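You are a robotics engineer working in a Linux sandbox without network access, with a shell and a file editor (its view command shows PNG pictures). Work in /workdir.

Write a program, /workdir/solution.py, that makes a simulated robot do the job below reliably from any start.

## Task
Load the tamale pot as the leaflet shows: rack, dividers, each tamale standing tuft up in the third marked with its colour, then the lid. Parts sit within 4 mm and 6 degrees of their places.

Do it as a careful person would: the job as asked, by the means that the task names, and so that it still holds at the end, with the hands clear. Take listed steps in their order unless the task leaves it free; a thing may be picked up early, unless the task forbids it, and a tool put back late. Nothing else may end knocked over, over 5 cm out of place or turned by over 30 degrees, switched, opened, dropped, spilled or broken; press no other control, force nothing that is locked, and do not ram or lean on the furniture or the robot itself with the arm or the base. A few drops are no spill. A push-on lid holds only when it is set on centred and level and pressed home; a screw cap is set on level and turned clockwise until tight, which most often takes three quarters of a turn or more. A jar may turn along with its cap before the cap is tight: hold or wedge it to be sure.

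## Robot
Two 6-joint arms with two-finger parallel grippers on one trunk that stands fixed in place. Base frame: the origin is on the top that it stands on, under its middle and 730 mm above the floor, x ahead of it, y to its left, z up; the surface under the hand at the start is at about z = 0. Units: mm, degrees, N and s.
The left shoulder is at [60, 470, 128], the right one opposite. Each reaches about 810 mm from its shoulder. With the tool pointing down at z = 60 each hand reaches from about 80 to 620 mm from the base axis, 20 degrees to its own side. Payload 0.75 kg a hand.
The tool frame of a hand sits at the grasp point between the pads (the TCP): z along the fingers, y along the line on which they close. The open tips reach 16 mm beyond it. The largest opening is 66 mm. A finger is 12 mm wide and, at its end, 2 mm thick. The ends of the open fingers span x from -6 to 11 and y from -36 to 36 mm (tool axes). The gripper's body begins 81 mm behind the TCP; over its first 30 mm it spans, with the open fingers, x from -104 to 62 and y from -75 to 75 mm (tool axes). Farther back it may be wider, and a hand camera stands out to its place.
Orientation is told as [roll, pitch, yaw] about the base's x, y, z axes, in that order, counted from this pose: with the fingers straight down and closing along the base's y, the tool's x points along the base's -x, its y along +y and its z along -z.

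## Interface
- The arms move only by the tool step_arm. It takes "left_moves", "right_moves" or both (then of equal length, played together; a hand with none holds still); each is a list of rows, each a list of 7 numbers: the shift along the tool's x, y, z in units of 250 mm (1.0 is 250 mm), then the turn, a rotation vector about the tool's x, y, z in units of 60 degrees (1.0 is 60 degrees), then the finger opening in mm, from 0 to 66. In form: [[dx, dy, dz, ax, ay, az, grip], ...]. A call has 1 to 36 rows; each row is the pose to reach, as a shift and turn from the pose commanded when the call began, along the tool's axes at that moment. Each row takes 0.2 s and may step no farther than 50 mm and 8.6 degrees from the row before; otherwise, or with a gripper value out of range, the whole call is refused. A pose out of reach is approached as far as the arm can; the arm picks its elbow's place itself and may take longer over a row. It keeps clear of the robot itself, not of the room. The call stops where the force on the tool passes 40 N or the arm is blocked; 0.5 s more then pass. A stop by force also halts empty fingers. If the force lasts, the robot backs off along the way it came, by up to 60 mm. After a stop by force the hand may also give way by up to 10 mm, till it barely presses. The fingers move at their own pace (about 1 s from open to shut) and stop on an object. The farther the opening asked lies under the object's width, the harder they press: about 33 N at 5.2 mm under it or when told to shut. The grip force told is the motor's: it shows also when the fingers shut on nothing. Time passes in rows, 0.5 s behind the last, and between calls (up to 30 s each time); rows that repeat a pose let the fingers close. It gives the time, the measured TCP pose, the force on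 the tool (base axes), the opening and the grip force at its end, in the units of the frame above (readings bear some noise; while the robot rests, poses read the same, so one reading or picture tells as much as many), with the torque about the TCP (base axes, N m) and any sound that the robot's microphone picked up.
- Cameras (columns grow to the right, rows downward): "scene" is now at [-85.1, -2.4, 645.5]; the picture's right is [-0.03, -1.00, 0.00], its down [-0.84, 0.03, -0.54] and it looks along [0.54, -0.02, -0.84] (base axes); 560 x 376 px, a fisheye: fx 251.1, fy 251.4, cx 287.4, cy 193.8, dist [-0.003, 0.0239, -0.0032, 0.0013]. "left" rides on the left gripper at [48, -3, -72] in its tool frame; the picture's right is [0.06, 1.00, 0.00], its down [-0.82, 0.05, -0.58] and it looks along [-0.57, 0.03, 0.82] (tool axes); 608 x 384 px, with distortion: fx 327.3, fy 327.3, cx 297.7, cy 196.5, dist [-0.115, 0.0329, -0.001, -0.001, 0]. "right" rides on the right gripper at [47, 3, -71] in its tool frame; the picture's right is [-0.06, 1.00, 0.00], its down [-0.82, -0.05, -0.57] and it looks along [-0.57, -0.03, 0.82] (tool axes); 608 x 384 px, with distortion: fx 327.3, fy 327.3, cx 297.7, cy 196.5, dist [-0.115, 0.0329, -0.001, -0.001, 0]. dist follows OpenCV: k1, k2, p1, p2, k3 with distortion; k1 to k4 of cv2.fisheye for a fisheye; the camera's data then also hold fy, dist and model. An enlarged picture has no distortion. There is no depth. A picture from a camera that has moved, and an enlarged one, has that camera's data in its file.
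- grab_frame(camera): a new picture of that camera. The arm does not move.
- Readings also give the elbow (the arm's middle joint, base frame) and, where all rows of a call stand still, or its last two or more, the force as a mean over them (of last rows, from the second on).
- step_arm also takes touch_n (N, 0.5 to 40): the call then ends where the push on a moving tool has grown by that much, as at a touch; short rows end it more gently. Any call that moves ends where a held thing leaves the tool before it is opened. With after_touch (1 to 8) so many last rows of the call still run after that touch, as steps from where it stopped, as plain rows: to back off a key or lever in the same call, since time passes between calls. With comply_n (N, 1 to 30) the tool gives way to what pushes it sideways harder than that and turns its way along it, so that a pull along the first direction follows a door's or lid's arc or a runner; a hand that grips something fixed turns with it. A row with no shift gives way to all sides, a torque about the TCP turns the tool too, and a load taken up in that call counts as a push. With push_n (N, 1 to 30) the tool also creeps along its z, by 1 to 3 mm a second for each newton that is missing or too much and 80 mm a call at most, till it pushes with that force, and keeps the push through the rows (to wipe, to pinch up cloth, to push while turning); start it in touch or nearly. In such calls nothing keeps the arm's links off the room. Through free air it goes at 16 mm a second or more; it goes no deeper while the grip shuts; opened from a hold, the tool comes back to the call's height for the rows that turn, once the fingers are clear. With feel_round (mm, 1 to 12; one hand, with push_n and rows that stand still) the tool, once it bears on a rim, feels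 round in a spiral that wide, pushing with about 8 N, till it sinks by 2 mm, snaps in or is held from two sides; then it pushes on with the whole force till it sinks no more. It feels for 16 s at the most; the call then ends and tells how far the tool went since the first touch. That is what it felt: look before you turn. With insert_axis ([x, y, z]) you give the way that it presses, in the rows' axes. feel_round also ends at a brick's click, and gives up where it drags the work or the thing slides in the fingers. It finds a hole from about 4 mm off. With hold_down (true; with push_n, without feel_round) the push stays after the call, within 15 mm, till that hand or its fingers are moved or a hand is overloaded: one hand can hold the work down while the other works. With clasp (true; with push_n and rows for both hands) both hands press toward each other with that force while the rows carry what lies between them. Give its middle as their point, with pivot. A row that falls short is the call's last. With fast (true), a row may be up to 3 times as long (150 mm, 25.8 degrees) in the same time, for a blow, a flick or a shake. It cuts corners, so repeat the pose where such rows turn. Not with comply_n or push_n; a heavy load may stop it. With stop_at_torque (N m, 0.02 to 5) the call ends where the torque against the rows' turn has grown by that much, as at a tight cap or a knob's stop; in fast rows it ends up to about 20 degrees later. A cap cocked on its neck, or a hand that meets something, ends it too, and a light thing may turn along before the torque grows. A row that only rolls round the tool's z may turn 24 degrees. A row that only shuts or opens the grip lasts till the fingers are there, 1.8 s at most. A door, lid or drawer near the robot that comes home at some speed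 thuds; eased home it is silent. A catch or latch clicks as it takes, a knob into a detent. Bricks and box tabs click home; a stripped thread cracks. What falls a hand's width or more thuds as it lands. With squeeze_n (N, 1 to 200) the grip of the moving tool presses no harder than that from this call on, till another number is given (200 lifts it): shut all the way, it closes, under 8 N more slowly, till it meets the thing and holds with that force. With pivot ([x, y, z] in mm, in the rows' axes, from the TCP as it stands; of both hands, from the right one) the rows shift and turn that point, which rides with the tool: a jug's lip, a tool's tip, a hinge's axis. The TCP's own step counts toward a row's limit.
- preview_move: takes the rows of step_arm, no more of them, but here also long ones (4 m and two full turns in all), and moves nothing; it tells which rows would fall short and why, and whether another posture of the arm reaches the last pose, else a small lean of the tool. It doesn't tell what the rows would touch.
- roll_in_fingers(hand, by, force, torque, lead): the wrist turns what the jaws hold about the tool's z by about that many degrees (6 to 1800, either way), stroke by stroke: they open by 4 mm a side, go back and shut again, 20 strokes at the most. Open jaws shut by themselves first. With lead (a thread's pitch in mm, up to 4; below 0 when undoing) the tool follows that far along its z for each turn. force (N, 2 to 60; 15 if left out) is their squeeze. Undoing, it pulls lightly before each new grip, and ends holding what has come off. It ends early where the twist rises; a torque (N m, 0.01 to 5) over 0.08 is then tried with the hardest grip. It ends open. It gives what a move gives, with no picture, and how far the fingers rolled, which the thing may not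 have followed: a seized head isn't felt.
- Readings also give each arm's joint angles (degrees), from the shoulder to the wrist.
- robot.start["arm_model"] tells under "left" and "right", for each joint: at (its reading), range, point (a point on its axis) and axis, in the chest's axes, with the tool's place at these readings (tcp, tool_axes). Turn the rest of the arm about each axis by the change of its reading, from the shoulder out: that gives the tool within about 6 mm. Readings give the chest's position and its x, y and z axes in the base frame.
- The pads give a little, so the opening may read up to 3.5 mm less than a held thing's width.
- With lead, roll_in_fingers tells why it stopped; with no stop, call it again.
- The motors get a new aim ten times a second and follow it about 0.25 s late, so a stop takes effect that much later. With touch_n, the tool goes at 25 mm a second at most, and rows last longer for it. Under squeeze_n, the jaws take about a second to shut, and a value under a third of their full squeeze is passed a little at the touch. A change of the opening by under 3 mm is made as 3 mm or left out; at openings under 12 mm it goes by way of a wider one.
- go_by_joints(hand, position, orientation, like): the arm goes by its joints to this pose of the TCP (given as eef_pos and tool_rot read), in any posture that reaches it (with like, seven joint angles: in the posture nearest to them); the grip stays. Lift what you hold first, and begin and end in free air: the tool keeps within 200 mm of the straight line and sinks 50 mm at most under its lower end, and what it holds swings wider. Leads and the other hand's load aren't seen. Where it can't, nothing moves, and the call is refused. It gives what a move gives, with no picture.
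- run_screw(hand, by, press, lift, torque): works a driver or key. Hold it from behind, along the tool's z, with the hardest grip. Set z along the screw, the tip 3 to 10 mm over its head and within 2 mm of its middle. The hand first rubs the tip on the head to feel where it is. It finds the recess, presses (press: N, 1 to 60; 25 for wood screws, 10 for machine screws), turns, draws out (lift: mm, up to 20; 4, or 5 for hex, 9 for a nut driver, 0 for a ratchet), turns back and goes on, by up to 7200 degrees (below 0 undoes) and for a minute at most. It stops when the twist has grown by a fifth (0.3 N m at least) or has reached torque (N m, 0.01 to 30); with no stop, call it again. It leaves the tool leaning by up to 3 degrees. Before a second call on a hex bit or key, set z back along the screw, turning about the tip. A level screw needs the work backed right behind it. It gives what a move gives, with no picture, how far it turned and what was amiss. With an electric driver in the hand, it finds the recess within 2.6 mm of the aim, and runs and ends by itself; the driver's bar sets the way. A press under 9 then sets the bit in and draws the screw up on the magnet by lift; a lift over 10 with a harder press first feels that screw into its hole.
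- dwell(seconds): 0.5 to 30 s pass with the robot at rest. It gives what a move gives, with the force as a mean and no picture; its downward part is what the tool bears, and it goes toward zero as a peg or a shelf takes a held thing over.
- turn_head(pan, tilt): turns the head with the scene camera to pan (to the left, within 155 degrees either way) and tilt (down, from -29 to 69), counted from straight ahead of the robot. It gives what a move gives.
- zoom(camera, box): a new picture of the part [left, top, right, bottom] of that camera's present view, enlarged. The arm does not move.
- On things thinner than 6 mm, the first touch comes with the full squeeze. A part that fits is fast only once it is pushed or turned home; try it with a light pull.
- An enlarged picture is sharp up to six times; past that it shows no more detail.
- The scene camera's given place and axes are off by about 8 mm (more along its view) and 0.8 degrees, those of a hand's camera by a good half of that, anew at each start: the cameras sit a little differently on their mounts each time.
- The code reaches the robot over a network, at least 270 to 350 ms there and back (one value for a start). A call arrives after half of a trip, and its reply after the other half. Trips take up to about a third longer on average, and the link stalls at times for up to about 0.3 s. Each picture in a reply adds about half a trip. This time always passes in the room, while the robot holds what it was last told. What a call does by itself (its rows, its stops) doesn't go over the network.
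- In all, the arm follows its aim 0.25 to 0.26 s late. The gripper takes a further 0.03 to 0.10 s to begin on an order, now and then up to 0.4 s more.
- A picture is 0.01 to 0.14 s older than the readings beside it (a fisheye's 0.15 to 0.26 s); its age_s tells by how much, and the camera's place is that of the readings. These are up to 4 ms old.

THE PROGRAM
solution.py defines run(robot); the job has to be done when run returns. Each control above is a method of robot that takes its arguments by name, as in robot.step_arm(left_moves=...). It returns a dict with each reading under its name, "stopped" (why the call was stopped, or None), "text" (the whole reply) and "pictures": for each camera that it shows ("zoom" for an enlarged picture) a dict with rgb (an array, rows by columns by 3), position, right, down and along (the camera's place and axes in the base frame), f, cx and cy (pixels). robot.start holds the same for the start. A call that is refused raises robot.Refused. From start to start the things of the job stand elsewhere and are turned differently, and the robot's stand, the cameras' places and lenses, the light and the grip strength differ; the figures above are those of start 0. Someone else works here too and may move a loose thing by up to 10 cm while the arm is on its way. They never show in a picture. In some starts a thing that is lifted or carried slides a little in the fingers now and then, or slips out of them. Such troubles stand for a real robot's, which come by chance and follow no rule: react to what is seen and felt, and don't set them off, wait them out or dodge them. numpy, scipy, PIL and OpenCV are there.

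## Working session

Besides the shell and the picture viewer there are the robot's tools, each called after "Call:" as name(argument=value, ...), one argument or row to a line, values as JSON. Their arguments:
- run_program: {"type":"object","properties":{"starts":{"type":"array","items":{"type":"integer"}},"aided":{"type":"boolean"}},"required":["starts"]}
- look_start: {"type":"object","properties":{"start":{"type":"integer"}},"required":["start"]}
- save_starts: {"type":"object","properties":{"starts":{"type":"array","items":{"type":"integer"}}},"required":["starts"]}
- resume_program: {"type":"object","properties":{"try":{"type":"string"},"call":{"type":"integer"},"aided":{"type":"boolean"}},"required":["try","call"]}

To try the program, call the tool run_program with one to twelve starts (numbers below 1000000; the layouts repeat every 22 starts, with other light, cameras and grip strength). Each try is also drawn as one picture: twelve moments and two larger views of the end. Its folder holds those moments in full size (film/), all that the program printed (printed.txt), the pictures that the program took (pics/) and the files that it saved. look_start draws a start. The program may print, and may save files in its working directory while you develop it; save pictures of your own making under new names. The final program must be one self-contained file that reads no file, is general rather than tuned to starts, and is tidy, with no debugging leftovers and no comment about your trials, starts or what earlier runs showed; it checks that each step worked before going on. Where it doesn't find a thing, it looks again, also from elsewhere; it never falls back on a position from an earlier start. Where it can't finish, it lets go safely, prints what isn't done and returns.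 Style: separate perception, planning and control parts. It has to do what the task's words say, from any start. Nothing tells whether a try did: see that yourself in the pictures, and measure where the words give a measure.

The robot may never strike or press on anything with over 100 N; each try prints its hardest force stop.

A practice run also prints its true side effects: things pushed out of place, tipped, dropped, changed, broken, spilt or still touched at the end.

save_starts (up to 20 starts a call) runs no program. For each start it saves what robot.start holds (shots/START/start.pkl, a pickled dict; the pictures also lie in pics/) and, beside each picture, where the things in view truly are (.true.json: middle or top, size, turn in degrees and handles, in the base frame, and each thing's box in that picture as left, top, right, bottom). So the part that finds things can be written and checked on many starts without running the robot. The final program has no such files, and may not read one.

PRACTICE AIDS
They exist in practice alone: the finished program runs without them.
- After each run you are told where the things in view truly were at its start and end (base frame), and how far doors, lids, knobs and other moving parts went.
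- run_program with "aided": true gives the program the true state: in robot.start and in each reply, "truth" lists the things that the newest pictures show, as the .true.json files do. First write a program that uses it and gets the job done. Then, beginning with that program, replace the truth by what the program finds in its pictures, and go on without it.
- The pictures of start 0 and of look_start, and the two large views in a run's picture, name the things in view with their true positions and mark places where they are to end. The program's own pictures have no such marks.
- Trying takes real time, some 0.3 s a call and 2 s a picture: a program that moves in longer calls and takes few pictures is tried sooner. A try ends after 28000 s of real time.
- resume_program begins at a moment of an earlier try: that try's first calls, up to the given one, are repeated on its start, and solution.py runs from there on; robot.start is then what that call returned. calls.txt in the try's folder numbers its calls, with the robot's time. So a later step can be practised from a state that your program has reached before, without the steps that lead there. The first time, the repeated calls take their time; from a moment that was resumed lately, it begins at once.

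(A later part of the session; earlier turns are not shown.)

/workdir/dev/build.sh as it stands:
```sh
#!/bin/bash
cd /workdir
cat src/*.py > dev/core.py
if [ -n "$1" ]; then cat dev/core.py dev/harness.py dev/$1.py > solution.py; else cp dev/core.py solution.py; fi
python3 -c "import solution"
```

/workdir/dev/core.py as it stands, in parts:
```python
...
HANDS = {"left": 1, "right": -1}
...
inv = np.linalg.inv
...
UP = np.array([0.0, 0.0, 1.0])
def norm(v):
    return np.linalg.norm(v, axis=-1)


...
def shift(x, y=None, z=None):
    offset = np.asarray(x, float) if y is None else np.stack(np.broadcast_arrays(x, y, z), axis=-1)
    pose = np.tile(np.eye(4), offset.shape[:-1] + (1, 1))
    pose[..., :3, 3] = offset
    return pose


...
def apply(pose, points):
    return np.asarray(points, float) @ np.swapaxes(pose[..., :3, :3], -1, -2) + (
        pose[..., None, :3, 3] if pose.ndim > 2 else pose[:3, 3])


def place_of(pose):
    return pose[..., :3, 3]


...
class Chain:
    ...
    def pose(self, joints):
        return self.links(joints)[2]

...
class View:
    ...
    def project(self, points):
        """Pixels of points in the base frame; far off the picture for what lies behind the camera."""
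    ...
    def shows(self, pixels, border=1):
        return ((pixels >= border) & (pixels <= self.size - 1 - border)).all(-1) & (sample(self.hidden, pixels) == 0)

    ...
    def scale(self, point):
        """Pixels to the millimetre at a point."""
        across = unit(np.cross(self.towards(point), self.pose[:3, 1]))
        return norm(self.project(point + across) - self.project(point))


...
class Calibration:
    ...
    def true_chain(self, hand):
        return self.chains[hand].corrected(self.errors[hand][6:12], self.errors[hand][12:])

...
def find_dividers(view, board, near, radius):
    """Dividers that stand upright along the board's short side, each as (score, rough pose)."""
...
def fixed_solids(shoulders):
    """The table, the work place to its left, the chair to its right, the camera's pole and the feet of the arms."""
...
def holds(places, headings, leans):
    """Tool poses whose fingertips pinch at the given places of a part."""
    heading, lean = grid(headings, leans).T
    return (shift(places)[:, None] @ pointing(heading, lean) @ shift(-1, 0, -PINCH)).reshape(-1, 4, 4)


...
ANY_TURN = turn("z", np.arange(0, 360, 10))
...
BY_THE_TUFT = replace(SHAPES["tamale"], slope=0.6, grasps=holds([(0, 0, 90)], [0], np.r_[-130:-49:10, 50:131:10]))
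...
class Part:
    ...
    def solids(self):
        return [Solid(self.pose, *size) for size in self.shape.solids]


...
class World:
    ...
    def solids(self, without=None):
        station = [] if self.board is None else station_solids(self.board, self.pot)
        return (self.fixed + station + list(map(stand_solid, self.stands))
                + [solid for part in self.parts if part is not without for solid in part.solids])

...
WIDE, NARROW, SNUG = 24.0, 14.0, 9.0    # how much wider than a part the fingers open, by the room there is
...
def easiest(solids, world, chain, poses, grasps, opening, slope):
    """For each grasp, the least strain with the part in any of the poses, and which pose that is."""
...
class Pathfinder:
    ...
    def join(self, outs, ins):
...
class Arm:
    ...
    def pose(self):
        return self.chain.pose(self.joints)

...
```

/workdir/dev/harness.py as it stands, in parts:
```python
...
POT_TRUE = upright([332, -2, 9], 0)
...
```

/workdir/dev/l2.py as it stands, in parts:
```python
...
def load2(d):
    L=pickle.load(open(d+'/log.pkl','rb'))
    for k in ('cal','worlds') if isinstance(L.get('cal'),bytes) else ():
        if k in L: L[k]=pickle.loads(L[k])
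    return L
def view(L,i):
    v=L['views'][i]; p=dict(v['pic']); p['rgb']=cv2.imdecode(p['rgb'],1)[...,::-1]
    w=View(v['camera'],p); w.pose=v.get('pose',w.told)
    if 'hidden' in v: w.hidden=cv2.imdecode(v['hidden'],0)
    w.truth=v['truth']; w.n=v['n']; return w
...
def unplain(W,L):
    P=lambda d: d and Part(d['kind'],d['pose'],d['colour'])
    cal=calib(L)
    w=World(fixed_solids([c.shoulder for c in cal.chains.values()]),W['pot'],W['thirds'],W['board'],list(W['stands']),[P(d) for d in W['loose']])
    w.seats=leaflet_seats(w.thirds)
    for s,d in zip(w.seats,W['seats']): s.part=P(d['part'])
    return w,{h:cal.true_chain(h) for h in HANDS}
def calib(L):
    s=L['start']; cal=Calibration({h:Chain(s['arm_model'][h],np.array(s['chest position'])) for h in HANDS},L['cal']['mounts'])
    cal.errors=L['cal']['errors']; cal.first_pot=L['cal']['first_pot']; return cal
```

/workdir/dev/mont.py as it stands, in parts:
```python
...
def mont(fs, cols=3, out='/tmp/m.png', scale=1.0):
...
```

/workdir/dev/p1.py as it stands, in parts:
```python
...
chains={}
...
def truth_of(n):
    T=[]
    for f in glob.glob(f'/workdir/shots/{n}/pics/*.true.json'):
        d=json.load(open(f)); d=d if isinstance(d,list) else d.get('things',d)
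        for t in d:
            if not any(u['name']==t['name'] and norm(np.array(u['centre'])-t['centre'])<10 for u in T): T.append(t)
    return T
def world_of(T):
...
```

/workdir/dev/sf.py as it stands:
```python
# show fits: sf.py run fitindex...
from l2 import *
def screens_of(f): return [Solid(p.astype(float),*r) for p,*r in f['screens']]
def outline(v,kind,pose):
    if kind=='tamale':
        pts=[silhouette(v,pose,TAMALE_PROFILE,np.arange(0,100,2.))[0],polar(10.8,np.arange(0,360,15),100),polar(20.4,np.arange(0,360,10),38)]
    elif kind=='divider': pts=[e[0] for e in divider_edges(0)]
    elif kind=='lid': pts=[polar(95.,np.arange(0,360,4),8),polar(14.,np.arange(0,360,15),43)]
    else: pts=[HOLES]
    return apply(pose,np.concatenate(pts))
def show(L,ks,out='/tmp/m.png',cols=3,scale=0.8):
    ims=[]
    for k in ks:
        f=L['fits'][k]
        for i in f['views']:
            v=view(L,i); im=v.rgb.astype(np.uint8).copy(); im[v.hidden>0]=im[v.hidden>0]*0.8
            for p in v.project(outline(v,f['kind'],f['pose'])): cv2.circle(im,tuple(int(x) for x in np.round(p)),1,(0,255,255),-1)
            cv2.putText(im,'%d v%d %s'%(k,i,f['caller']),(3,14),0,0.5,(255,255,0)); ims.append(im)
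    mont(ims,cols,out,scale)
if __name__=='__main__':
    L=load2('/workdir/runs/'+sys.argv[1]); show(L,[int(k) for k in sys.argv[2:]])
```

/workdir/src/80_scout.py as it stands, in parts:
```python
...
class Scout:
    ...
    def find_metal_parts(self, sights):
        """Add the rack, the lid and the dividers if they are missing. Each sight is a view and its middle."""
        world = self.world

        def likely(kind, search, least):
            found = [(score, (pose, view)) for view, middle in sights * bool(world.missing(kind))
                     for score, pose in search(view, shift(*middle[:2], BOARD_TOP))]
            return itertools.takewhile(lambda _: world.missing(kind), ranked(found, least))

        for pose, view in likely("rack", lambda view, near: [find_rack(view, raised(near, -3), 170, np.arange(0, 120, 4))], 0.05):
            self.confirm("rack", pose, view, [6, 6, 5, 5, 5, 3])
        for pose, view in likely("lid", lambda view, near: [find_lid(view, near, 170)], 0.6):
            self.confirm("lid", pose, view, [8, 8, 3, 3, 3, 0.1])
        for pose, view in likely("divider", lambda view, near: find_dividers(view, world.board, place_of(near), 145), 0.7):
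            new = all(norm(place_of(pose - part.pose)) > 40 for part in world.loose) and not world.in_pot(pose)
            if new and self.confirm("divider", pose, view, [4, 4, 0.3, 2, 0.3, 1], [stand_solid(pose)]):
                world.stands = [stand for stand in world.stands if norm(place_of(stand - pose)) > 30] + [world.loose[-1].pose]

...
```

```bash
cd /workdir/dev && export OMP_NUM_THREADS=1; grep 'confirm' ../runs/024_start72/debug.txt | cut -c1-170; cat > /tmp/t6.py <<'EOF'
import sys,glob; sys.path.insert(0,'/workdir/dev')
from sf import *
L=load2('/workdir/runs/024_start72')
w,ch=unplain(L['worlds'][0][1],L)
ims=[]
for i,v in enumerate(L['views']):
    if v['kind']=='zoom' and i<110:
        V=view(L,i); px=V.project(np.array([447,-170,60.]))
        if V.shows(px,30) and V.scale(np.array([447,-170,60.]))<1.9:
            r=find_dividers(V,w.board,np.array([447,-240,0]),145)
            print(i,v['n'],[(round(s,2),place_of(p)[:2].round()) for s,p in r][:5]); ims.append(V.rgb.astype(np.uint8))
mont(ims[:3],3,'/tmp/m.png',0.8)
EOF
python3 /tmp/t6.py; (python3 p1.py q $(seq 0 10) > /tmp/pa.txt 2>&1 &) ; timeout 560 python3 p1.py q $(seq 11 21) > /tmp/pb.txt 2>&1; cat /tmp/pa.txt /tmp/pb.txt
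```

```text
#72 109s   fit0 confirm rack 95 0.93 x1 d [ 0.6  1.7 -1.5 -3.8 -2.1 -0.2] true [177. 282.  58.] err [-0.9 -0.5  0.4] tilt 4.3/4 dyaw 0.6
#73 109s   fit1 confirm lid 62 0.87 x1 d [ 6.5  4.4 -0.1  0.5 -0.7  0. ] true [420. 290.  31.] err [-1.1 -0.7 -0.7] tilt 0.8/0
#74 109s   fit2 confirm divider 50 0.98 x1 d [ 2.8 -2.8  0.  -2.   0.2 -0. ] true [ 447. -310.   58.] err [-1.  -0.1 -0. ] tilt 2.0/2 dyaw -0.2
#75 109s   fit3 confirm divider 51 0.98 x1 d [ 3.9 -2.8  0.  -2.   0.2  0. ] true [ 447. -240.   58.] err [-1.1 -0.1 -0. ] tilt 2.1/2 dyaw -0.1
#242 389s   fit18 confirm lid 63 0.88 x1 d [ 6.5  4.4 -0.1  0.5 -0.7  0. ] true [420. 290.  31.] err [-1.2 -0.7 -0.6] tilt 0.8/0
#243 389s   fit19 confirm divider 47 0.90 x1 d [ 3.6 -0.9  0.  -2.1  0.1  0.1] true [ 447. -170.   58.] err [-1.2 -0.3 -0. ] tilt 2.1/2 dyaw -0.0
#465 731s   fit58 confirm lid 64 0.88 x1 d [ 6.4  4.4 -0.   0.4 -0.7  0. ] true [420. 290.  31.] err [-1.2 -0.7 -0.6] tilt 0.8/0
23 65 [(np.float64(0.95), array([ 441., -304.])), (np.float64(0.91), array([ 441., -234.])), (np.float64(0.71), array([ 441., -166.])), (np.float64(0.29), array([ 385., -270.]))]
27 69 [(np.float64(0.96), array([ 441., -304.])), (np.float64(0.91), array([ 441., -234.])), (np.float64(0.71), array([ 441., -166.])), (np.float64(0.31), array([ 381., -268.]))]
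76 217 [(np.float64(0.68), array([ 439., -166.]))]
86 235 [(np.float64(0.65), array([ 439., -166.])), (np.float64(0.29), array([ 365., -328.]))]
90 239 [(np.float64(0.69), array([ 439., -166.]))]
101 262 []
0 green tamale right PULL cost 15.3 lean  70 roll 30 op 35 [ 126. -336.   20.] -0.5 -> [  80. -297.   20.] 11.7 52  15.2 0.1
0 done 17 moves 32s worst 15.3 failed 0
1 pink tamale  right lay cost 7.4 lean  90 roll 0 op 63 [ 549. -340.   19.] 9.0 -> [ 315. -303.   28.] 9.5 41 59/8 6.9 0.2
1 green tamale right PULL cost 9.2 lean  70 roll 20 op 45 [ 202. -423.   19.] 3.0 -> [ 302. -423.   19.] 10.7 52  6.4 0.1
1 done 19 moves 26s worst 9.2 failed 0
2 done 14 moves 9s worst 8.6 failed 0
3 green tamale right lay cost 7.5 lean 100 roll 0 op 63 [129. -56.  19.] 8.3 -> [ 313. -215.   28.] 8.8 44 39 8.5 0.1
3 done 16 moves 19s worst 8.6 failed 0
4 done 15 moves 10s worst 8.6 failed 0
5 done 15 moves 9s worst 8.6 failed 0
6 done 15 moves 7s worst 8.6 failed 0
7 pink tamale  left  lay cost 7.4 lean  90 roll 0 op 63 [132.  72.  19.] 9.0 -> [313. 215.  28.] 9.5 71 42 8.0 0.1
7 done 17 moves 19s worst 8.6 failed 0
8 red tamale   right lay cost 7.3 lean  90 roll 0 op 63 [ 529. -420.   20.] 10.0 -> [ 333. -255.   28.] 9.5 47 52 6.3 0.1
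8 done 17 moves 20s worst 8.6 failed 0
9 done 15 moves 18s worst 9.8 failed 0
11 done 15 moves 11s worst 9.0 failed 0
12 green tamale right PULL cost 7.0 lean  50 roll 10 op 45 [ 122. -309.   20.] 7.4 -> [  76. -271.   20.] 11.4 70  8.1 0.2
12 done 16 moves 18s worst 8.6 failed 0
13 red tamale   right lay cost 7.4 lean  90 roll 0 op 63 [ 543. -352.   19.] 9.0 -> [ 315. -303.   28.] 9.5 41 59 6.7 0.1
13 done 17 moves 17s worst 8.5 failed 0
14 done 15 moves 9s worst 8.5 failed 0
15 pink tamale  right PULL cost 9.3 lean  70 roll 20 op 45 [ 207. -428.   19.] 3.0 -> [ 301. -394.   19.] 10.7 51  6.8 0.1
15 done 19 moves 29s worst 9.3 failed 0
16 done 15 moves 26s worst 9.0 failed 0
17 red tamale   right PULL cost 7.3 lean  50 roll 10 op 45 [ 214. -416.   19.] 6.4 -> [ 274. -416.   19.] 10.4 69  7.7 0.2
17 done 17 moves 20s worst 8.6 failed 0
18 done 14 moves 11s worst 8.6 failed 0
19 done 15 moves 10s worst 8.5 failed 0
20 done 15 moves 15s worst 9.3 failed 0
21 done 16 moves 13s worst 8.9 failed 0
```

View /tmp/m.png

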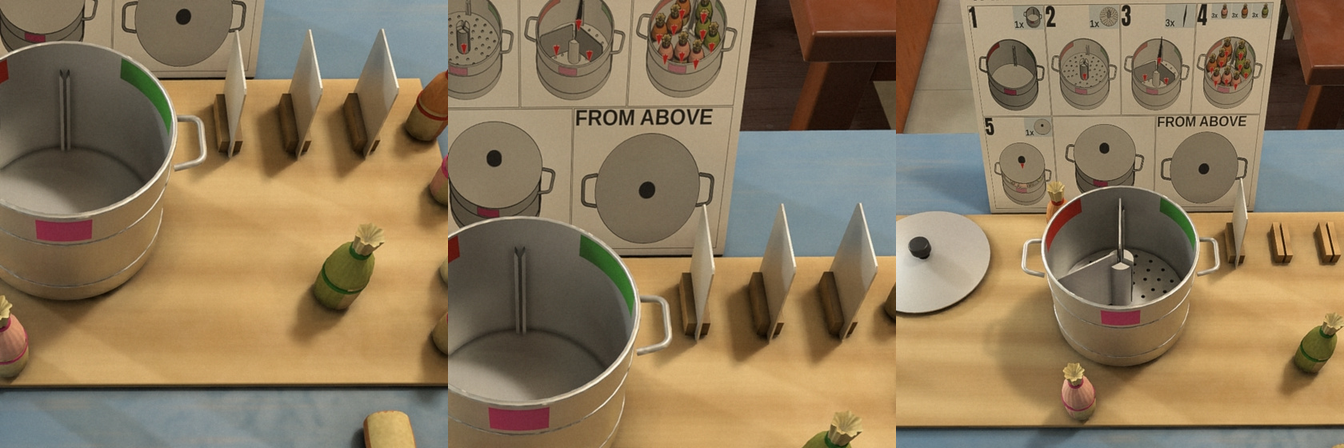

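```bash
cd /workdir/dev && export OMP_NUM_THREADS=1; cat > /tmp/t6.py <<'EOF'
import sys; sys.path.insert(0,'/workdir/dev')
from p1 import *
for n,near in ((0,(76,-336)),(1,(202,-473)),(15,(207,-470)),(12,(73,-309))):
  w=world_of(truth_of(n)); p=min(w.tamales,key=lambda p:norm(apply(p.pose,50*UP)[:2]-near)); w.loose=[p]; print(n,apply(p.pose,50*UP),p.pose[:3,2])
  for h,width in ((90,21),(44,39),(16,39)):
    for spare in (WIDE,NARROW):
      leans=np.r_[-130:-39:10,40:131:10]
      G=holds([(0,0,h)],[0],leans)@shift(0,0,3*(h<80))
      for hand,c in chains.items():
        t,s=easiest(w.solids(),w,c,p.pose@ANY_TURN,G,width+spare,0.6)
        if np.isfinite(t).any(): print('  ',h,spare,hand,' '.join('%d:%.1f(r%.0f)'%(l,x,np.degrees(np.arcsin(abs((p.pose@ANY_TURN[k]@g)[2,1])))) for l,x,k,g in zip(leans,t,s,G) if np.isfinite(x)))
EOF
python3 /tmp/t6.py; tail -2 /tmp/pa.txt
```

```text
0 [  76. -336.   20.] [-1.  0.  0.]
   90 14.0 right -100:12.2(r30) -90:11.7(r30) -80:10.9(r30) -70:10.0(r30) -60:10.5(r20) -50:12.0(r20) 50:10.9(r20) 60:9.9(r20) 70:9.5(r30) 80:10.9(r30)
1 [ 202. -473.   19.] [-0. -1.  0.]
   90 24.0 right -120:10.7(r30) -110:9.0(r30) -100:8.4(r30) -90:7.7(r30) -80:7.2(r20) -70:6.1(r20) -60:6.5(r20) -50:6.8(r20) -40:4.9(r10) 50:5.3(r20) 60:5.3(r20) 70:5.2(r20) 80:6.6(r20) 90:7.5(r30) 100:8.7(r30) 110:10.1(r30) 120:11.3(r30)
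   90 14.0 right -130:10.2(r30) -120:7.9(r30) -110:7.9(r30) -100:7.9(r30) -90:5.9(r20) -80:6.1(r20) -70:6.2(r20) -60:6.4(r20) -50:5.1(r10) -40:5.3(r10) 40:7.2(r0) 50:4.0(r10) 60:5.6(r20) 70:5.6(r20) 80:5.7(r20) 90:5.7(r20) 100:8.0(r30) 110:8.2(r30) 120:8.3(r30) 130:9.9(r30)
   16 14.0 right -120:11.4(r20)
15 [ 203. -478.   19.] [-0.09 -1.    0.  ]
   90 24.0 right -120:9.4(r30) -110:9.0(r30) -100:8.4(r30) -90:7.6(r30) -80:7.5(r20) -70:6.1(r20) -60:6.5(r20) -50:6.7(r20) -40:5.9(r10) 50:5.3(r20) 60:5.4(r20) 70:5.3(r20) 80:6.9(r20) 90:7.5(r30) 100:8.7(r30) 110:10.1(r30) 120:11.3(r30)
   90 14.0 right -130:7.9(r30) -120:7.9(r30) -110:7.9(r30) -100:7.2(r20) -90:5.8(r20) -80:6.1(r20) -70:6.2(r20) -60:6.4(r20) -50:5.5(r10) -40:5.2(r10) 40:9.8(r0) 50:4.3(r10) 60:5.6(r20) 70:5.7(r20) 80:5.7(r20) 90:5.7(r20) 100:7.2(r20) 110:8.2(r30) 120:8.3(r30) 130:8.4(r30)
   16 14.0 right -130:9.4(r20) -120:10.2(r20) -110:10.1(r20) 110:12.2(r20)
12 [  72. -311.   20.] [-1.   -0.03  0.  ]
   90 24.0 right -130:5.1(r20) -120:5.0(r20) -110:4.9(r20) -100:4.8(r20) -90:4.7(r20) -80:5.1(r20) -70:4.9(r10) -60:4.4(r10) -50:4.3(r10) -40:4.5(r10) 40:5.7(r0) 50:3.1(r10) 60:3.5(r10) 70:4.2(r10) 80:4.7(r20) 90:4.6(r20) 100:5.0(r20) 110:5.5(r20) 120:5.8(r20) 130:6.1(r20)
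   90 14.0 right -130:6.7(r20) -120:5.7(r20) -110:4.2(r10) -100:4.2(r10) -90:4.3(r10) -80:4.5(r10) -70:4.7(r10) -60:4.9(r10) -50:5.1(r10) -40:5.2(r10) 40:5.7(r0) 50:4.0(r10) 60:4.1(r10) 70:4.1(r10) 80:4.1(r10) 90:4.2(r10) 100:4.4(r10) 110:4.7(r10) 120:6.3(r20) 130:7.3(r20)
   44 24.0 right -130:8.4(r10) -100:11.2(r20) -90:9.4(r20) 80:11.3(r20) 90:9.5(r20) 130:10.0(r10)
   44 14.0 right -130:4.1(r10) -120:5.6(r10) -110:8.0(r20) -100:7.5(r20) -90:6.8(r20) -80:8.1(r20) -70:9.3(r20) -60:10.0(r20) -50:10.0(r20) 50:7.7(r20) 60:8.1(r20) 70:8.1(r20) 80:7.6(r20) 90:6.9(r20) 100:8.2(r20) 110:9.2(r10) 120:6.6(r10) 130:5.3(r10)
   16 24.0 right -130:4.2(r10) -120:4.4(r10) -110:5.0(r10) -100:11.2(r20) -90:9.4(r20) 80:11.4(r20) 90:9.5(r20) 110:6.1(r10) 120:5.6(r10) 130:5.7(r10)
   16 14.0 right -130:2.7(r0) -120:4.0(r10) -110:4.0(r10) -100:4.6(r10) -90:6.8(r20) -80:8.0(r20) -70:9.2(r20) -60:10.0(r20) 60:8.1(r20) 70:8.1(r20) 80:7.6(r20) 90:7.0(r20) 100:5.3(r10) 110:4.9(r10) 120:5.2(r10) 130:4.2(r0)
9 done 15 moves 18s worst 9.8 failed 0
10 done 15 moves 13s worst 8.6 failed 0
```

```bash
cd /workdir && export OMP_NUM_THREADS=1; sed -i 's/place_of(near), 145), 0.7)/place_of(near), 145), 0.5)/' src/80_scout.py && dev/build.sh none && cd dev && cat > /tmp/t6.py <<'EOF'
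import sys,glob; sys.path.insert(0,'/workdir/dev')
from p1 import *
import l2
cals_=[]
for d in sorted(glob.glob('/workdir/runs/02[34]*')+glob.glob('/workdir/runs/022*')):
    L=l2.load2(d); cal=l2.calib(L); cals_.append((d[-11:],{h:cal.true_chain(h) for h in HANDS},cal.pot,cal))
w0=world_of(truth_of(0))
for name,CH,pot,cal in cals_:
    F=pot@inv(POT_TRUE)
    w=world_of(truth_of(0)); w.pot=pot; w.board=F@w.board; w.fixed=fixed_solids([c.shoulder for c in cal.chains.values()])
    p=min(w.tamales,key=lambda p:norm(apply(p.pose,50*UP)[:2]-(76,-336))); w.loose=[p]; p.pose=F@p.pose
    t,s=easiest(w.solids(),w,CH['right'],p.pose@ANY_TURN,BY_THE_TUFT.grasps,35,0.6)
    print(name,apply(p.pose,50*UP),np.isfinite(t).sum(),'%.1f'%t.min())
EOF
python3 /tmp/t6.py
```

```text
022_start22 [  75.87 -336.26   19.99] 12 7.8
022_start29 [  75.17 -334.19   20.08] 5 8.3
022_start30 [  76.46 -336.15   20.01] 11 7.9
022_start42 [  69.23 -336.92   20.  ] 15 7.8
022_start44 [  75.26 -336.93   20.01] 14 7.8
022_start53 [  76.27 -335.48   20.  ] 10 5.6
022_start56 [  78.01 -338.74   20.04] 1 12.4
022_start57 [  75.11 -334.5    20.02] 10 5.6
022_start59 [  78.99 -337.51   20.  ] 0 inf
022_start61 [  73.56 -332.82   20.  ] 13 5.6
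023_start29 [  76.4  -334.39   20.05] 4 9.5
023_start53 [  76.52 -335.57   20.  ] 10 5.6
023_start62 [  71.45 -338.93   20.03] 16 7.8
023_start63 [  77.58 -336.98   20.06] 0 inf
023_start64 [  68.01 -337.08   20.  ] 14 7.8
023_start65 [  82.9  -334.5    20.04] 0 inf
023_start66 [  73.96 -336.79   20.02] 8 7.9
023_start67 [  75.29 -339.27   20.  ] 6 8.5
024_start68 [  77.99 -335.08   20.03] 10 5.6
024_start69 [  77.9  -341.05   20.03] 0 inf
024_start70 [  77.78 -335.47   20.01] 2 8.6
024_start71 [  74.43 -335.     20.  ] 16 5.6
024_start72 [  74.74 -334.61   20.04] 10 5.6
024_start73 [  73.73 -332.55   20.05] 4 9.3
024_start74 [  72.46 -335.26   20.  ] 16 7.1
024_start75 [  77.43 -333.45   20.03] 10 5.6
024_start76 [  74.3  -336.2    20.01] 0 inf
024_start77 [  74.2  -335.35   20.  ] 14 5.6
```

```bash
cd /workdir && ls && ls src dev && wc -l src/*.py && cat /tmp/t6.py
```

```text
dev
pics
runs
shots
solution.py
src
start0
dev:
base.py
build.sh
cals.pkl
core.py
ctx.sh
e1.py
e10.py
e2.py
e3.py
e4.py
e5.py
e6.py
e7.py
e8.py
e9.py
ed.py
harness.py
judge.py
l2.py
lg.py
mkcal.py
mont.py
none.py
p1.py
sf.py
st.py
t1.py
t10.py
t11.py
t12.py
t13.py
t14.py
t15.py
t16.py
t17.py
t18.py
t19.py
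t2.py
t20.py
t21.py
t22.py
t23.py
t24.py
t25.py
t26.py
t27.py
t28.py
t29.py
t3.py
t30.py
t31.py
t32.py
t33.py
t34.py
t35.py
t36.py
t37.py
t38.py
t39.py
t4.py
t40.py
t41.py
t42.py
t43.py
t44.py
t45.py
t46.py
t47.py
t48.py
t49.py
t5.py
t6.py
t7.py
t8.py
t9.py

src:
00_head.py
10_geom.py
20_view.py
22_pot.py
24_tamale.py
26_parts.py
40_shapes.py
45_plan.py
60_ctrl.py
70_rig.py
80_scout.py
90_job.py
    46 src/00_head.py
   198 src/10_geom.py
   243 src/20_view.py
   114 src/22_pot.py
   170 src/24_tamale.py
   159 src/26_parts.py
   221 src/40_shapes.py
   293 src/45_plan.py
   171 src/60_ctrl.py
    48 src/70_rig.py
   184 src/80_scout.py
   257 src/90_job.py
  2104 total
import sys,glob; sys.path.insert(0,'/workdir/dev')
from p1 import *
import l2
cals_=[]
for d in sorted(glob.glob('/workdir/runs/02[34]*')+glob.glob('/workdir/runs/022*')):
    L=l2.load2(d); cal=l2.calib(L); cals_.append((d[-11:],{h:cal.true_chain(h) for h in HANDS},cal.pot,cal))
w0=world_of(truth_of(0))
for name,CH,pot,cal in cals_:
    F=pot@inv(POT_TRUE)
    w=world_of(truth_of(0)); w.pot=pot; w.board=F@w.board; w.fixed=fixed_solids([c.shoulder for c in cal.chains.values()])
    p=min(w.tamales,key=lambda p:norm(apply(p.pose,50*UP)[:2]-(76,-336))); w.loose=[p]; p.pose=F@p.pose
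    t,s=easiest(w.solids(),w,CH['right'],p.pose@ANY_TURN,BY_THE_TUFT.grasps,35,0.6)
    print(name,apply(p.pose,50*UP),np.isfinite(t).sum(),'%.1f'%t.min())
```

```bash
cd /workdir && cat src/00_head.py src/10_geom.py src/40_shapes.py
```

```text
"""Load the tamale pot: rack, three dividers, nine tamales, lid.

The file has five parts: geometry, perception, planning, control and the job.
Lengths are in mm and angles in degrees; a pose is a 4 x 4 matrix in the base frame.
"""
import contextlib
import copy
import itertools
from dataclasses import dataclass, field, replace
from functools import cached_property, lru_cache, partial

import cv2
import numpy as np
from scipy import ndimage
from scipy.optimize import least_squares
from scipy.spatial import cKDTree
from scipy.spatial.transform import Rotation

# Sizes of the parts. A part's frame stands on its underside, with z up. The x axis of the pot
# points away from the pink mark, at a rail; that of the rack points at a notch.
HANDS = {"left": 1, "right": -1}
COLOURS = ("pink", "red", "green")
THIRDS = (0.0, 120.0, 240.0)
BOARD_SIZE, BOARD_TOP = (360.0, 780.0), 9.0
POT_INNER, POT_OUTER, POT_HEIGHT, POT_FLOOR, RAIL_HEIGHT = 90.0, 94.0, 142.0, 2.5, 110.5
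MARK_INSIDE, MARK_OUTSIDE = (89.55, 25.9, 115.2, 138.8), (92.35, 14.0, 104.8, 133.0)    # radius, half angle, from, to
MARK_LEVEL = 127.0
RACK_RADIUS, RACK_DECK, RACK_HEIGHT, HUB_RADIUS = 88.0, 26.0, 108.0, 16.0
HOLE_RINGS, HOLE_SPAN, HOLE_LEVEL = ((30.0, 2), (46.0, 4), (61.0, 5), (76.0, 6)), 104.0, 24.8
DIVIDER_LENGTH, DIVIDER_HEIGHT, DIVIDER_THICKNESS = 83.0, 98.0, 2.0
TAMALE_PROFILE = np.array([(0, 15.9), (3, 17.8), (8, 19.1), (35, 19.6), (48, 19.4), (58, 17.6), (66, 15.6),
                           (71, 13.2), (76, 9.1), (82, 8.7), (100, 11.7)])    # height, radius
TAMALE_BANDS = ((35.6, 41.1, 20.4), (75.9, 81.9, 8.9))                        # from, to, radius
TAMALE_HEIGHT, TAMALE_RADIUS, TUFT_TOP = 100.0, 19.5, (10.8, 100.3)
LID_RADIUS, LID_HEIGHT, KNOB_RADIUS, KNOB_LOW = 95.0, 43.0, 15.0, 29.0
LID_RIM, KNOB_TOP, KNOB_FOOT = (94.8, 8.0), (13.3, 42.5), (15.0, 29.0)    # radius, height
STAND_HEIGHT, LID_SKIRT = 18.0, 7.0
DIVIDER_SEAT, TAMALE_SEATS = 47.0, ((65.8, -36.4), (65.8, 36.4), (40.4, 0.0))    # radius, angle from the mark
FINGERTIP, PINCH = 17.0, 10.0    # how far beyond the TCP the fingers end, and where they pinch
TABLE = ((-130.0, 680.0), (-620.0, 620.0))    # the range of x and of y in which parts are sought


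class Trouble(Exception):
    """A step did not work out."""


# ======================================================================================
# Geometry
# ======================================================================================

inv = np.linalg.inv
FINGERS_DOWN = np.diag([-1.0, 1.0, -1.0])
UP = np.array([0.0, 0.0, 1.0])


def norm(v):
    return np.linalg.norm(v, axis=-1)


def unit(v):
    return v / np.maximum(norm(v), 1e-9)[..., None]


def wrap(angle, period=360.0):
    return (angle + period / 2) % period - period / 2


def polar(radius, angle, z=0.0):
    a = np.radians(angle)
    return np.stack(np.broadcast_arrays(radius * np.cos(a), radius * np.sin(a), z), axis=-1)


def bearing(v):
    return np.degrees(np.arctan2(v[..., 1], v[..., 0]))


def grid(*axes):
    """All combinations of the given values, one to a row."""
    return np.stack(np.meshgrid(*axes, indexing="ij"), axis=-1).reshape(-1, len(axes)).astype(float)


def shift(x, y=None, z=None):
    offset = np.asarray(x, float) if y is None else np.stack(np.broadcast_arrays(x, y, z), axis=-1)
    pose = np.tile(np.eye(4), offset.shape[:-1] + (1, 1))
    pose[..., :3, 3] = offset
    return pose


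def turn(axis, angle):
    a = np.radians(np.asarray(angle, float))
    i, j = {"x": (1, 2), "y": (2, 0), "z": (0, 1)}[axis]
    pose = np.tile(np.eye(4), a.shape + (1, 1))
    pose[..., i, i] = pose[..., j, j] = np.cos(a)
    pose[..., j, i] = np.sin(a)
    pose[..., i, j] = -np.sin(a)
    return pose


def make_pose(rotation, position=(0, 0, 0)):
    pose = shift(position)
    pose[..., :3, :3] = rotation
    return pose


def upright(position, yaw=0.0):
    return shift(position) @ turn("z", yaw)


def pointing(heading, lean, spin=0.0):
    """Tool orientation: fingers down, their tips swung by `lean` towards `heading`."""
    return turn("z", heading) @ turn("y", -np.asarray(lean)) @ turn("z", spin) @ make_pose(FINGERS_DOWN)


def from_step(step):
    """The pose of a shift and a rotation vector."""
    return make_pose(Rotation.from_rotvec(step[..., 3:], degrees=True).as_matrix(), step[..., :3])


def to_step(pose):
    return np.concatenate([pose[..., :3, 3], Rotation.from_matrix(pose[..., :3, :3]).as_rotvec(degrees=True)], -1)


def apply(pose, points):
    return np.asarray(points, float) @ np.swapaxes(pose[..., :3, :3], -1, -2) + (
        pose[..., None, :3, 3] if pose.ndim > 2 else pose[:3, 3])


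def place_of(pose):
    return pose[..., :3, 3]


def yaw_of(pose):
    return bearing(pose[..., :3, 0])


def tilt_of(pose):
    return np.degrees(np.arccos(np.clip(pose[..., 2, 2], -1, 1)))


def blend(first, last, shares):
    """Poses on the straight way from one pose to another."""
    return first @ from_step(np.outer(shares, to_step(inv(first) @ last)))


@dataclass
class Solid:
    """A box with two half widths, or a tube with an outer and an inner radius, between two heights."""
    pose: np.ndarray
    low: float
    high: float
    halves: tuple = None
    outer: float = None
    inner: float = -np.inf

    @cached_property
    def bounds(self):
        x, y = self.halves or (self.outer, self.outer)
        corners = apply(self.pose, grid([-x, x], [-y, y], [self.low, self.high]))
        return corners.min(0), corners.max(0)

    def distance(self, points):
        x, y, z = apply(inv(self.pose), points).T
        sides = np.abs([x, y]).T - self.halves if self.halves else \
            np.maximum(np.hypot(x, y) - self.outer, self.inner - np.hypot(x, y))
        excess = np.column_stack([sides, np.maximum(z - self.high, self.low - z)])
        return norm(np.maximum(excess, 0)) + np.minimum(excess.max(-1), 0)


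def clearance(solids, middles, radii, far=30.0):
    """For each row of spheres, its distance from the nearest solid, told up to `far`."""
    low, high = (middles - radii[:, None]).min(1) - far, (middles + radii[:, None]).max(1) + far
    gaps = np.full(len(middles), far)
    for solid in solids:
        near = (low < solid.bounds[1]).all(-1) & (high > solid.bounds[0]).all(-1)
        if near.any():
            distances = solid.distance(middles[near].reshape(-1, 3)).reshape(-1, len(radii)) - radii
            gaps[near] = np.minimum(gaps[near], distances.min(-1))
    return gaps


class Chain:
    """Kinematics of one arm. Joints: waist, shoulder, elbow, forearm roll, wrist, tool roll."""

    USED = [0, 1, 3, 4, 5, 6]

    def __init__(self, model, chest):
        at, points, axes, self.limits = (np.array(model[key], float)[self.USED]
                                         for key in ("at", "point", "axis", "range"))
        shoulder, elbow, wrist, tcp = points[1], points[2], points[4], np.array(model["tcp"])
        self.shoulder = self.read_shoulder = shoulder + chest
        self.offsets = np.zeros(6)
        self.upper, self.fore, self.tool = norm(elbow - shoulder), norm(wrist - elbow), norm(tcp - wrist)
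        self.signs = np.sign([axes[0][2], 1, 1, axes[3] @ (wrist - elbow), 1, axes[5] @ (tcp - wrist)])
        ahead = polar(1.0, self.signs[0] * at[0])
        self.crook = np.degrees(np.arctan2((elbow - shoulder) @ ahead, (elbow - shoulder)[2])) - at[1]
        self.flange = np.eye(4)
        roll = bearing(self.pose(at)[:3, :3].T @ model["tool_axes"][0])
        self.flange = turn("z", 90 * round(roll / 90))

    def corrected(self, offsets, displacement):
        """The true arm, whose joints and shoulder differ from their readings by so much."""
        chain = copy.copy(self)
        chain.offsets, chain.shoulder, chain.limits = offsets, self.shoulder + displacement, self.limits + offsets[:, None]
        return chain

    def as_read(self, joints):
        """The tool pose that the robot tells at these true joint angles."""
        return shift(self.read_shoulder - self.shoulder) @ self.pose(joints - self.offsets)

    def links(self, joints):
        """The elbow's place, the wrist's place and the tool's pose."""
        q = np.moveaxis(joints * self.signs, -1, 0)
        waist = turn("z", q[0])
        forearm = waist @ turn("y", q[1] + q[2])
        elbow = self.shoulder + self.upper * (waist @ turn("y", q[1] + self.crook))[..., :3, 2]
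        wrist = elbow + self.fore * forearm[..., :3, 2]
        tool = forearm @ turn("z", q[3]) @ turn("y", q[4]) @ turn("z", q[5]) @ self.flange
        tool[..., :3, 3] = wrist + self.tool * tool[..., :3, 2]
        return elbow, wrist, tool

    def pose(self, joints):
        return self.links(joints)[2]

    def joints(self, pose):
        """The elbow-up joint angles for a tool pose; out of reach, the arm is stretched."""
        span = place_of(pose) - self.tool * pose[..., :3, 2] - self.shoulder
        length, waist = norm(span), bearing(span)

        def corner(a, b, opposite):
            return np.degrees(np.arccos(np.clip((a * a + b * b - opposite ** 2) / (2 * a * b), -1, 1)))

        upper = np.degrees(np.arccos(span[..., 2] / length)) - corner(self.upper, length, self.fore)
        fore = upper + 180 - corner(self.upper, self.fore, length)
        rest = turn("y", -fore) @ turn("z", -waist) @ pose @ self.flange.T
        roll, spin = bearing(rest[..., :3, 2]), bearing(rest[..., 2, :3] * [-1, 1, 1])
        shoulder = upper - self.crook
        return np.stack([waist, shoulder, fore - shoulder, roll, tilt_of(rest), spin], -1) * self.signs

    def slack(self, joints):
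        """Degrees left to the nearest joint limit, to a stretched elbow or to a straight wrist."""
        to_limit = np.minimum(joints - self.limits[:, 0], self.limits[:, 1] - joints).min(-1) - 5
        return np.minimum(to_limit, np.minimum(joints[..., 2] - self.crook - 22, joints[..., 4] - 15))


# ======================================================================================
# Planning: the shapes of the station, the parts and the arms
# ======================================================================================

def balls(middles, radius):
    return np.column_stack([middles, np.broadcast_to(radius, len(middles))])


def finger_edges(opening, depths):
    """Points on the long edges of both fingers in the tool frame, as [finger, edge, depth]."""
    half = np.interp(depths, [-62, -50, FINGERTIP], [20, 28, 5.75])
    middle = np.interp(depths, [-50, FINGERTIP], [0, 1.75])
    thickness = np.clip(1.5 + 0.43 * (15 - depths), 1.5, 29)
    return np.array([[np.column_stack([middle + edge * half, side * (opening / 2 + face * thickness), depths])
                      for edge, face in itertools.product((-1, 1), (0, 1))] for side in (-1, 1)])


def finger_balls(opening):
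    edges = finger_edges(opening, np.r_[FINGERTIP:-28:-3.0, -31:-76:-8.0])
    return balls(np.concatenate([edges[:, 1::2].reshape(-1, 3), edges[:, ::2, ::2].reshape(-1, 3)]), 0)


GRIPPER_BALLS = np.concatenate([
    balls(grid([-8, 8], np.linspace(-63, 63, 9), [-88]), 15),          # the rail of the fingers
    balls([(49, 0, -84), (34, 0, -100)], 14),                          # the camera
    balls(grid([-98, -75], [-9, 9], [-122, -112]), 22),                # the bracket opposite
    balls([(-45, 0, -115), (-12, 0, -122)], (22, 32)),
    balls(grid([0], [0], [-150, -175, -200]), 38)])                    # the wrist


def keep_outs(chain):
    """The room round an arm's foot and round the camera's pole into which the robot lets no hand go."""
    return [Solid(shift(chain.read_shoulder * [1, 1, 0]), 0, 96, outer=117),
            Solid(np.eye(4), 0, 58, outer=60), Solid(np.eye(4), 0, 700, outer=52)]


def forearm_balls(chain, joints):
    elbow, wrist, _ = chain.links(joints)
    return wrist[..., None, :] + np.linspace(0, 0.8, 6)[:, None] * (elbow - wrist)[..., None, :], np.full(6, 36.0)


def arm_clearance(solids, chain, joints, opening, load=None):
    """How far the forearm, the gripper and the spheres of a load in the tool frame stay from the solids."""
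    tool, as_read, hand = chain.pose(joints), chain.as_read(joints), [GRIPPER_BALLS, finger_balls(opening)]
    checks = [(solids, tool, group) for group in hand + [load] * (load is not None)]
    checks += [(keep_outs(chain), as_read, group) for group in hand]
    gaps = [clearance(others, apply(poses, group[:, :3]), group[:, 3]) for others, poses, group in checks]
    return np.min([*gaps, clearance(solids, *forearm_balls(chain, joints))], 0)


def fixed_solids(shoulders):
    """The table, the work place to its left, the chair to its right, the camera's pole and the feet of the arms."""
    solids = [Solid(np.eye(4), -100, 0, (2000, 2000)),
              Solid(shift(300, 1060, 0), 0, 280, (500, 400)), Solid(shift(780, -880, 0), 0, 280, (300, 300)),
              Solid(np.eye(4), 0, 25, outer=50), Solid(np.eye(4), 0, 700, outer=35)]
    for x, y, _ in shoulders:
        solids += [Solid(shift(x, y, 0), 0, high, outer=radius) for high, radius in ((10, 105), (50, 76), (170, 58))]
        solids.append(Solid(shift(x - 130, y, 0), 0, 75, (80, 50)))
    return solids


def station_solids(board, pot):
    """The board, the leaflet that leans behind it, and the pot with its handles and rails."""
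    leaflet = board @ shift(BOARD_SIZE[0] / 2 + 3, 0, -BOARD_TOP) @ turn("y", 19) @ shift(60, 0, 0)
    return [Solid(board, -BOARD_TOP, 0, tuple(np.array(BOARD_SIZE) / 2)), Solid(leaflet, 0, 290, (60, 220)),
            Solid(pot, 0, POT_HEIGHT, outer=POT_OUTER, inner=POT_INNER), Solid(pot, 0, POT_FLOOR, outer=POT_OUTER),
            *(Solid(pot @ shift(0, side * 107, 0), 95, 125, (32, 15)) for side in (-1, 1)),
            *(Solid(pot @ upright(polar(87.0, third), third), 0, RAIL_HEIGHT, (3, 5)) for third in THIRDS)]


def stand_solid(pose):
    """The stand of a divider."""
    return Solid(pose, 0, STAND_HEIGHT, (37, 12))


def holds(places, headings, leans):
    """Tool poses whose fingertips pinch at the given places of a part."""
    heading, lean = grid(headings, leans).T
    return (shift(places)[:, None] @ pointing(heading, lean) @ shift(-1, 0, -PINCH)).reshape(-1, 4, 4)


def disc_balls(radius, low, high):
    half = (high - low) / 2
    return balls(np.concatenate([polar(r, np.arange(0, 360, 10), low + half) for r in (radius - half, radius / 2)]), half)


@dataclass
class Shape:
    """What planning knows of a kind of part, in the part's own frame."""
    solids: list        # each as the arguments of a Solid after its pose
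    balls: np.ndarray
    alike: np.ndarray   # turns that leave the part looking the same
    grasps: np.ndarray
    width: float        # where it is grasped
    squeeze: float
    slope: float = 0.12    # how much more than needed the line between the fingers may slope


ANY_TURN = turn("z", np.arange(0, 360, 10))
TAMALE_SOLIDS = [(0, 62, None, TAMALE_RADIUS), (62, 72, None, 16), (72, TAMALE_HEIGHT, None, 11.7)]
TAMALE_BALLS = np.concatenate([balls(grid([0], [0], [20, 35, 50, 64, 88]), (19.5, 19.5, 19.5, 16, 12)),
                               balls(polar(12.0, np.arange(0, 360, 45), 5), 5)])
SHAPES = {
    "rack": Shape([(0, RACK_DECK - 2, None, RACK_RADIUS), (0, RACK_HEIGHT, None, HUB_RADIUS)],
                  disc_balls(RACK_RADIUS, 0, RACK_DECK), turn("z", THIRDS),
                  holds([(0, 0, RACK_HEIGHT - 14)], np.arange(0, 120, 10), np.arange(5, 36, 5)), 2 * HUB_RADIUS, 30),
    "divider": Shape([(0, DIVIDER_HEIGHT, (DIVIDER_LENGTH / 2, DIVIDER_THICKNESS / 2))],
                     balls(grid(np.linspace(-0.5, 0.5, 7) * DIVIDER_LENGTH, [0], np.linspace(0, DIVIDER_HEIGHT, 8)), 1),
                     turn("z", [0, 180]), holds(grid([-12, 0, 12], [0], [DIVIDER_HEIGHT - 14]), [0], np.arange(-40, 41, 5)),
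                     DIVIDER_THICKNESS, 30),
    "tamale": Shape(TAMALE_SOLIDS, TAMALE_BALLS, ANY_TURN, holds([(0, 0, 90)], [0], np.arange(-10, 36, 5)), 21, 6),
    "lid": Shape([(0, 14, None, LID_RADIUS), (0, 22, None, 50), (0, LID_HEIGHT, None, KNOB_RADIUS)],
                 disc_balls(LID_RADIUS, 0, 16), ANY_TURN,
                 holds([(0, 0, KNOB_LOW + 5)], [0], np.arange(0, 36, 5)), 2 * KNOB_RADIUS, 30)}
# A lying tamale is lifted by its body, or pulled along by its tuft.
BY_THE_BODY = replace(SHAPES["tamale"], width=2 * TAMALE_RADIUS, slope=0.4,
                      grasps=holds([(0, 0, 44)], [0], np.r_[-125:-39:5, 40:126:5]) @ shift(0, 0, 3))
BY_THE_TUFT = replace(SHAPES["tamale"], slope=0.6, grasps=holds([(0, 0, 90)], [0], np.r_[-130:-49:10, 50:131:10]))


@dataclass(eq=False)
class Part:
    kind: str
    pose: np.ndarray
    colour: str = None
    trail: tuple = ()    # the poses from which it has been taken

    @property
    def name(self):
        return f"{self.colour} {self.kind}" if self.colour else self.kind

    @property
    def lies(self):
        return self.kind == "tamale" and tilt_of(self.pose) > 45

    @property
    def shape(self):
        return BY_THE_BODY if self.lies else SHAPES[self.kind]

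    @property
    def middle(self):
        return self.shape.solids[-1][1] / 2 * UP

    @property
    def solids(self):
        return [Solid(self.pose, *size) for size in self.shape.solids]


@dataclass(eq=False)
class Seat:
    """A place in the pot's frame, what belongs there, and the part that is there."""
    kind: str
    pose: np.ndarray
    colour: str = None
    after: tuple = ()    # the seats to be filled before this one
    part: Part = None
    visits: int = 0

    name = Part.name


def leaflet_seats(thirds):
    """The places of the leaflet's steps. In each third the tamale next to the hub comes last."""
    deck = POT_FLOOR + RACK_DECK
    seats = [Seat("rack", shift(0, 0, POT_FLOOR))]
    seats += [Seat("divider", upright(polar(DIVIDER_SEAT, third, deck), third), after=tuple(seats)) for third in THIRDS]
    frame = tuple(seats)
    for colour in COLOURS:
        *outer, inner = (shift(polar(radius, thirds[colour] + angle, deck)) for radius, angle in TAMALE_SEATS)
        seats += [Seat("tamale", pose, colour, frame) for pose in outer]
        seats.append(Seat("tamale", inner, colour, frame + tuple(seats[-2:])))
    return seats + [Seat("lid", shift(0, 0, POT_HEIGHT - LID_SKIRT), after=tuple(seats))]


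def off_seat(part, place):
    """How many millimetres and degrees a part is off its place."""
    error, period = inv(place) @ part.pose, 360 / len(part.shape.alike)
    return norm(apply(error, part.middle) - part.middle), max(tilt_of(error), abs(wrap(yaw_of(error), period)) * (period > 10))


@dataclass
class World:
    """All that is known of the work place."""
    fixed: list
    pot: np.ndarray = None
    thirds: dict = None
    board: np.ndarray = None
    stands: list = field(default_factory=list)
    loose: list = field(default_factory=list)
    seats: list = field(default_factory=list)
    failed: list = field(default_factory=list)    # tool poses at which a grasp came to nothing

    @property
    def parts(self):
        return self.loose + [seat.part for seat in self.seats if seat.part]

    @property
    def tamales(self):
        return [part for part in self.parts if part.kind == "tamale"]

    @property
    def open_seats(self):
        return [seat for seat in self.seats if not seat.part and all(other.part for other in seat.after)]

    def solids(self, without=None):
        station = [] if self.board is None else station_solids(self.board, self.pot)
        return (self.fixed + station + list(map(stand_solid, self.stands))
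                + [solid for part in self.parts if part is not without for solid in part.solids])

    def in_pot(self, pose):
        return norm(place_of(inv(self.pot) @ pose)[..., :2]) < POT_OUTER

    def missing(self, name):
        """How many parts of a name are neither in their seats nor known to be elsewhere."""
        return sum(seat.name == name for seat in self.seats) - sum(part.name == name for part in self.parts)

    def move_pot(self, pose):
        for part in self.parts:
            if self.in_pot(part.pose):
                part.pose = pose @ inv(self.pot) @ part.pose
        self.pot = pose
```

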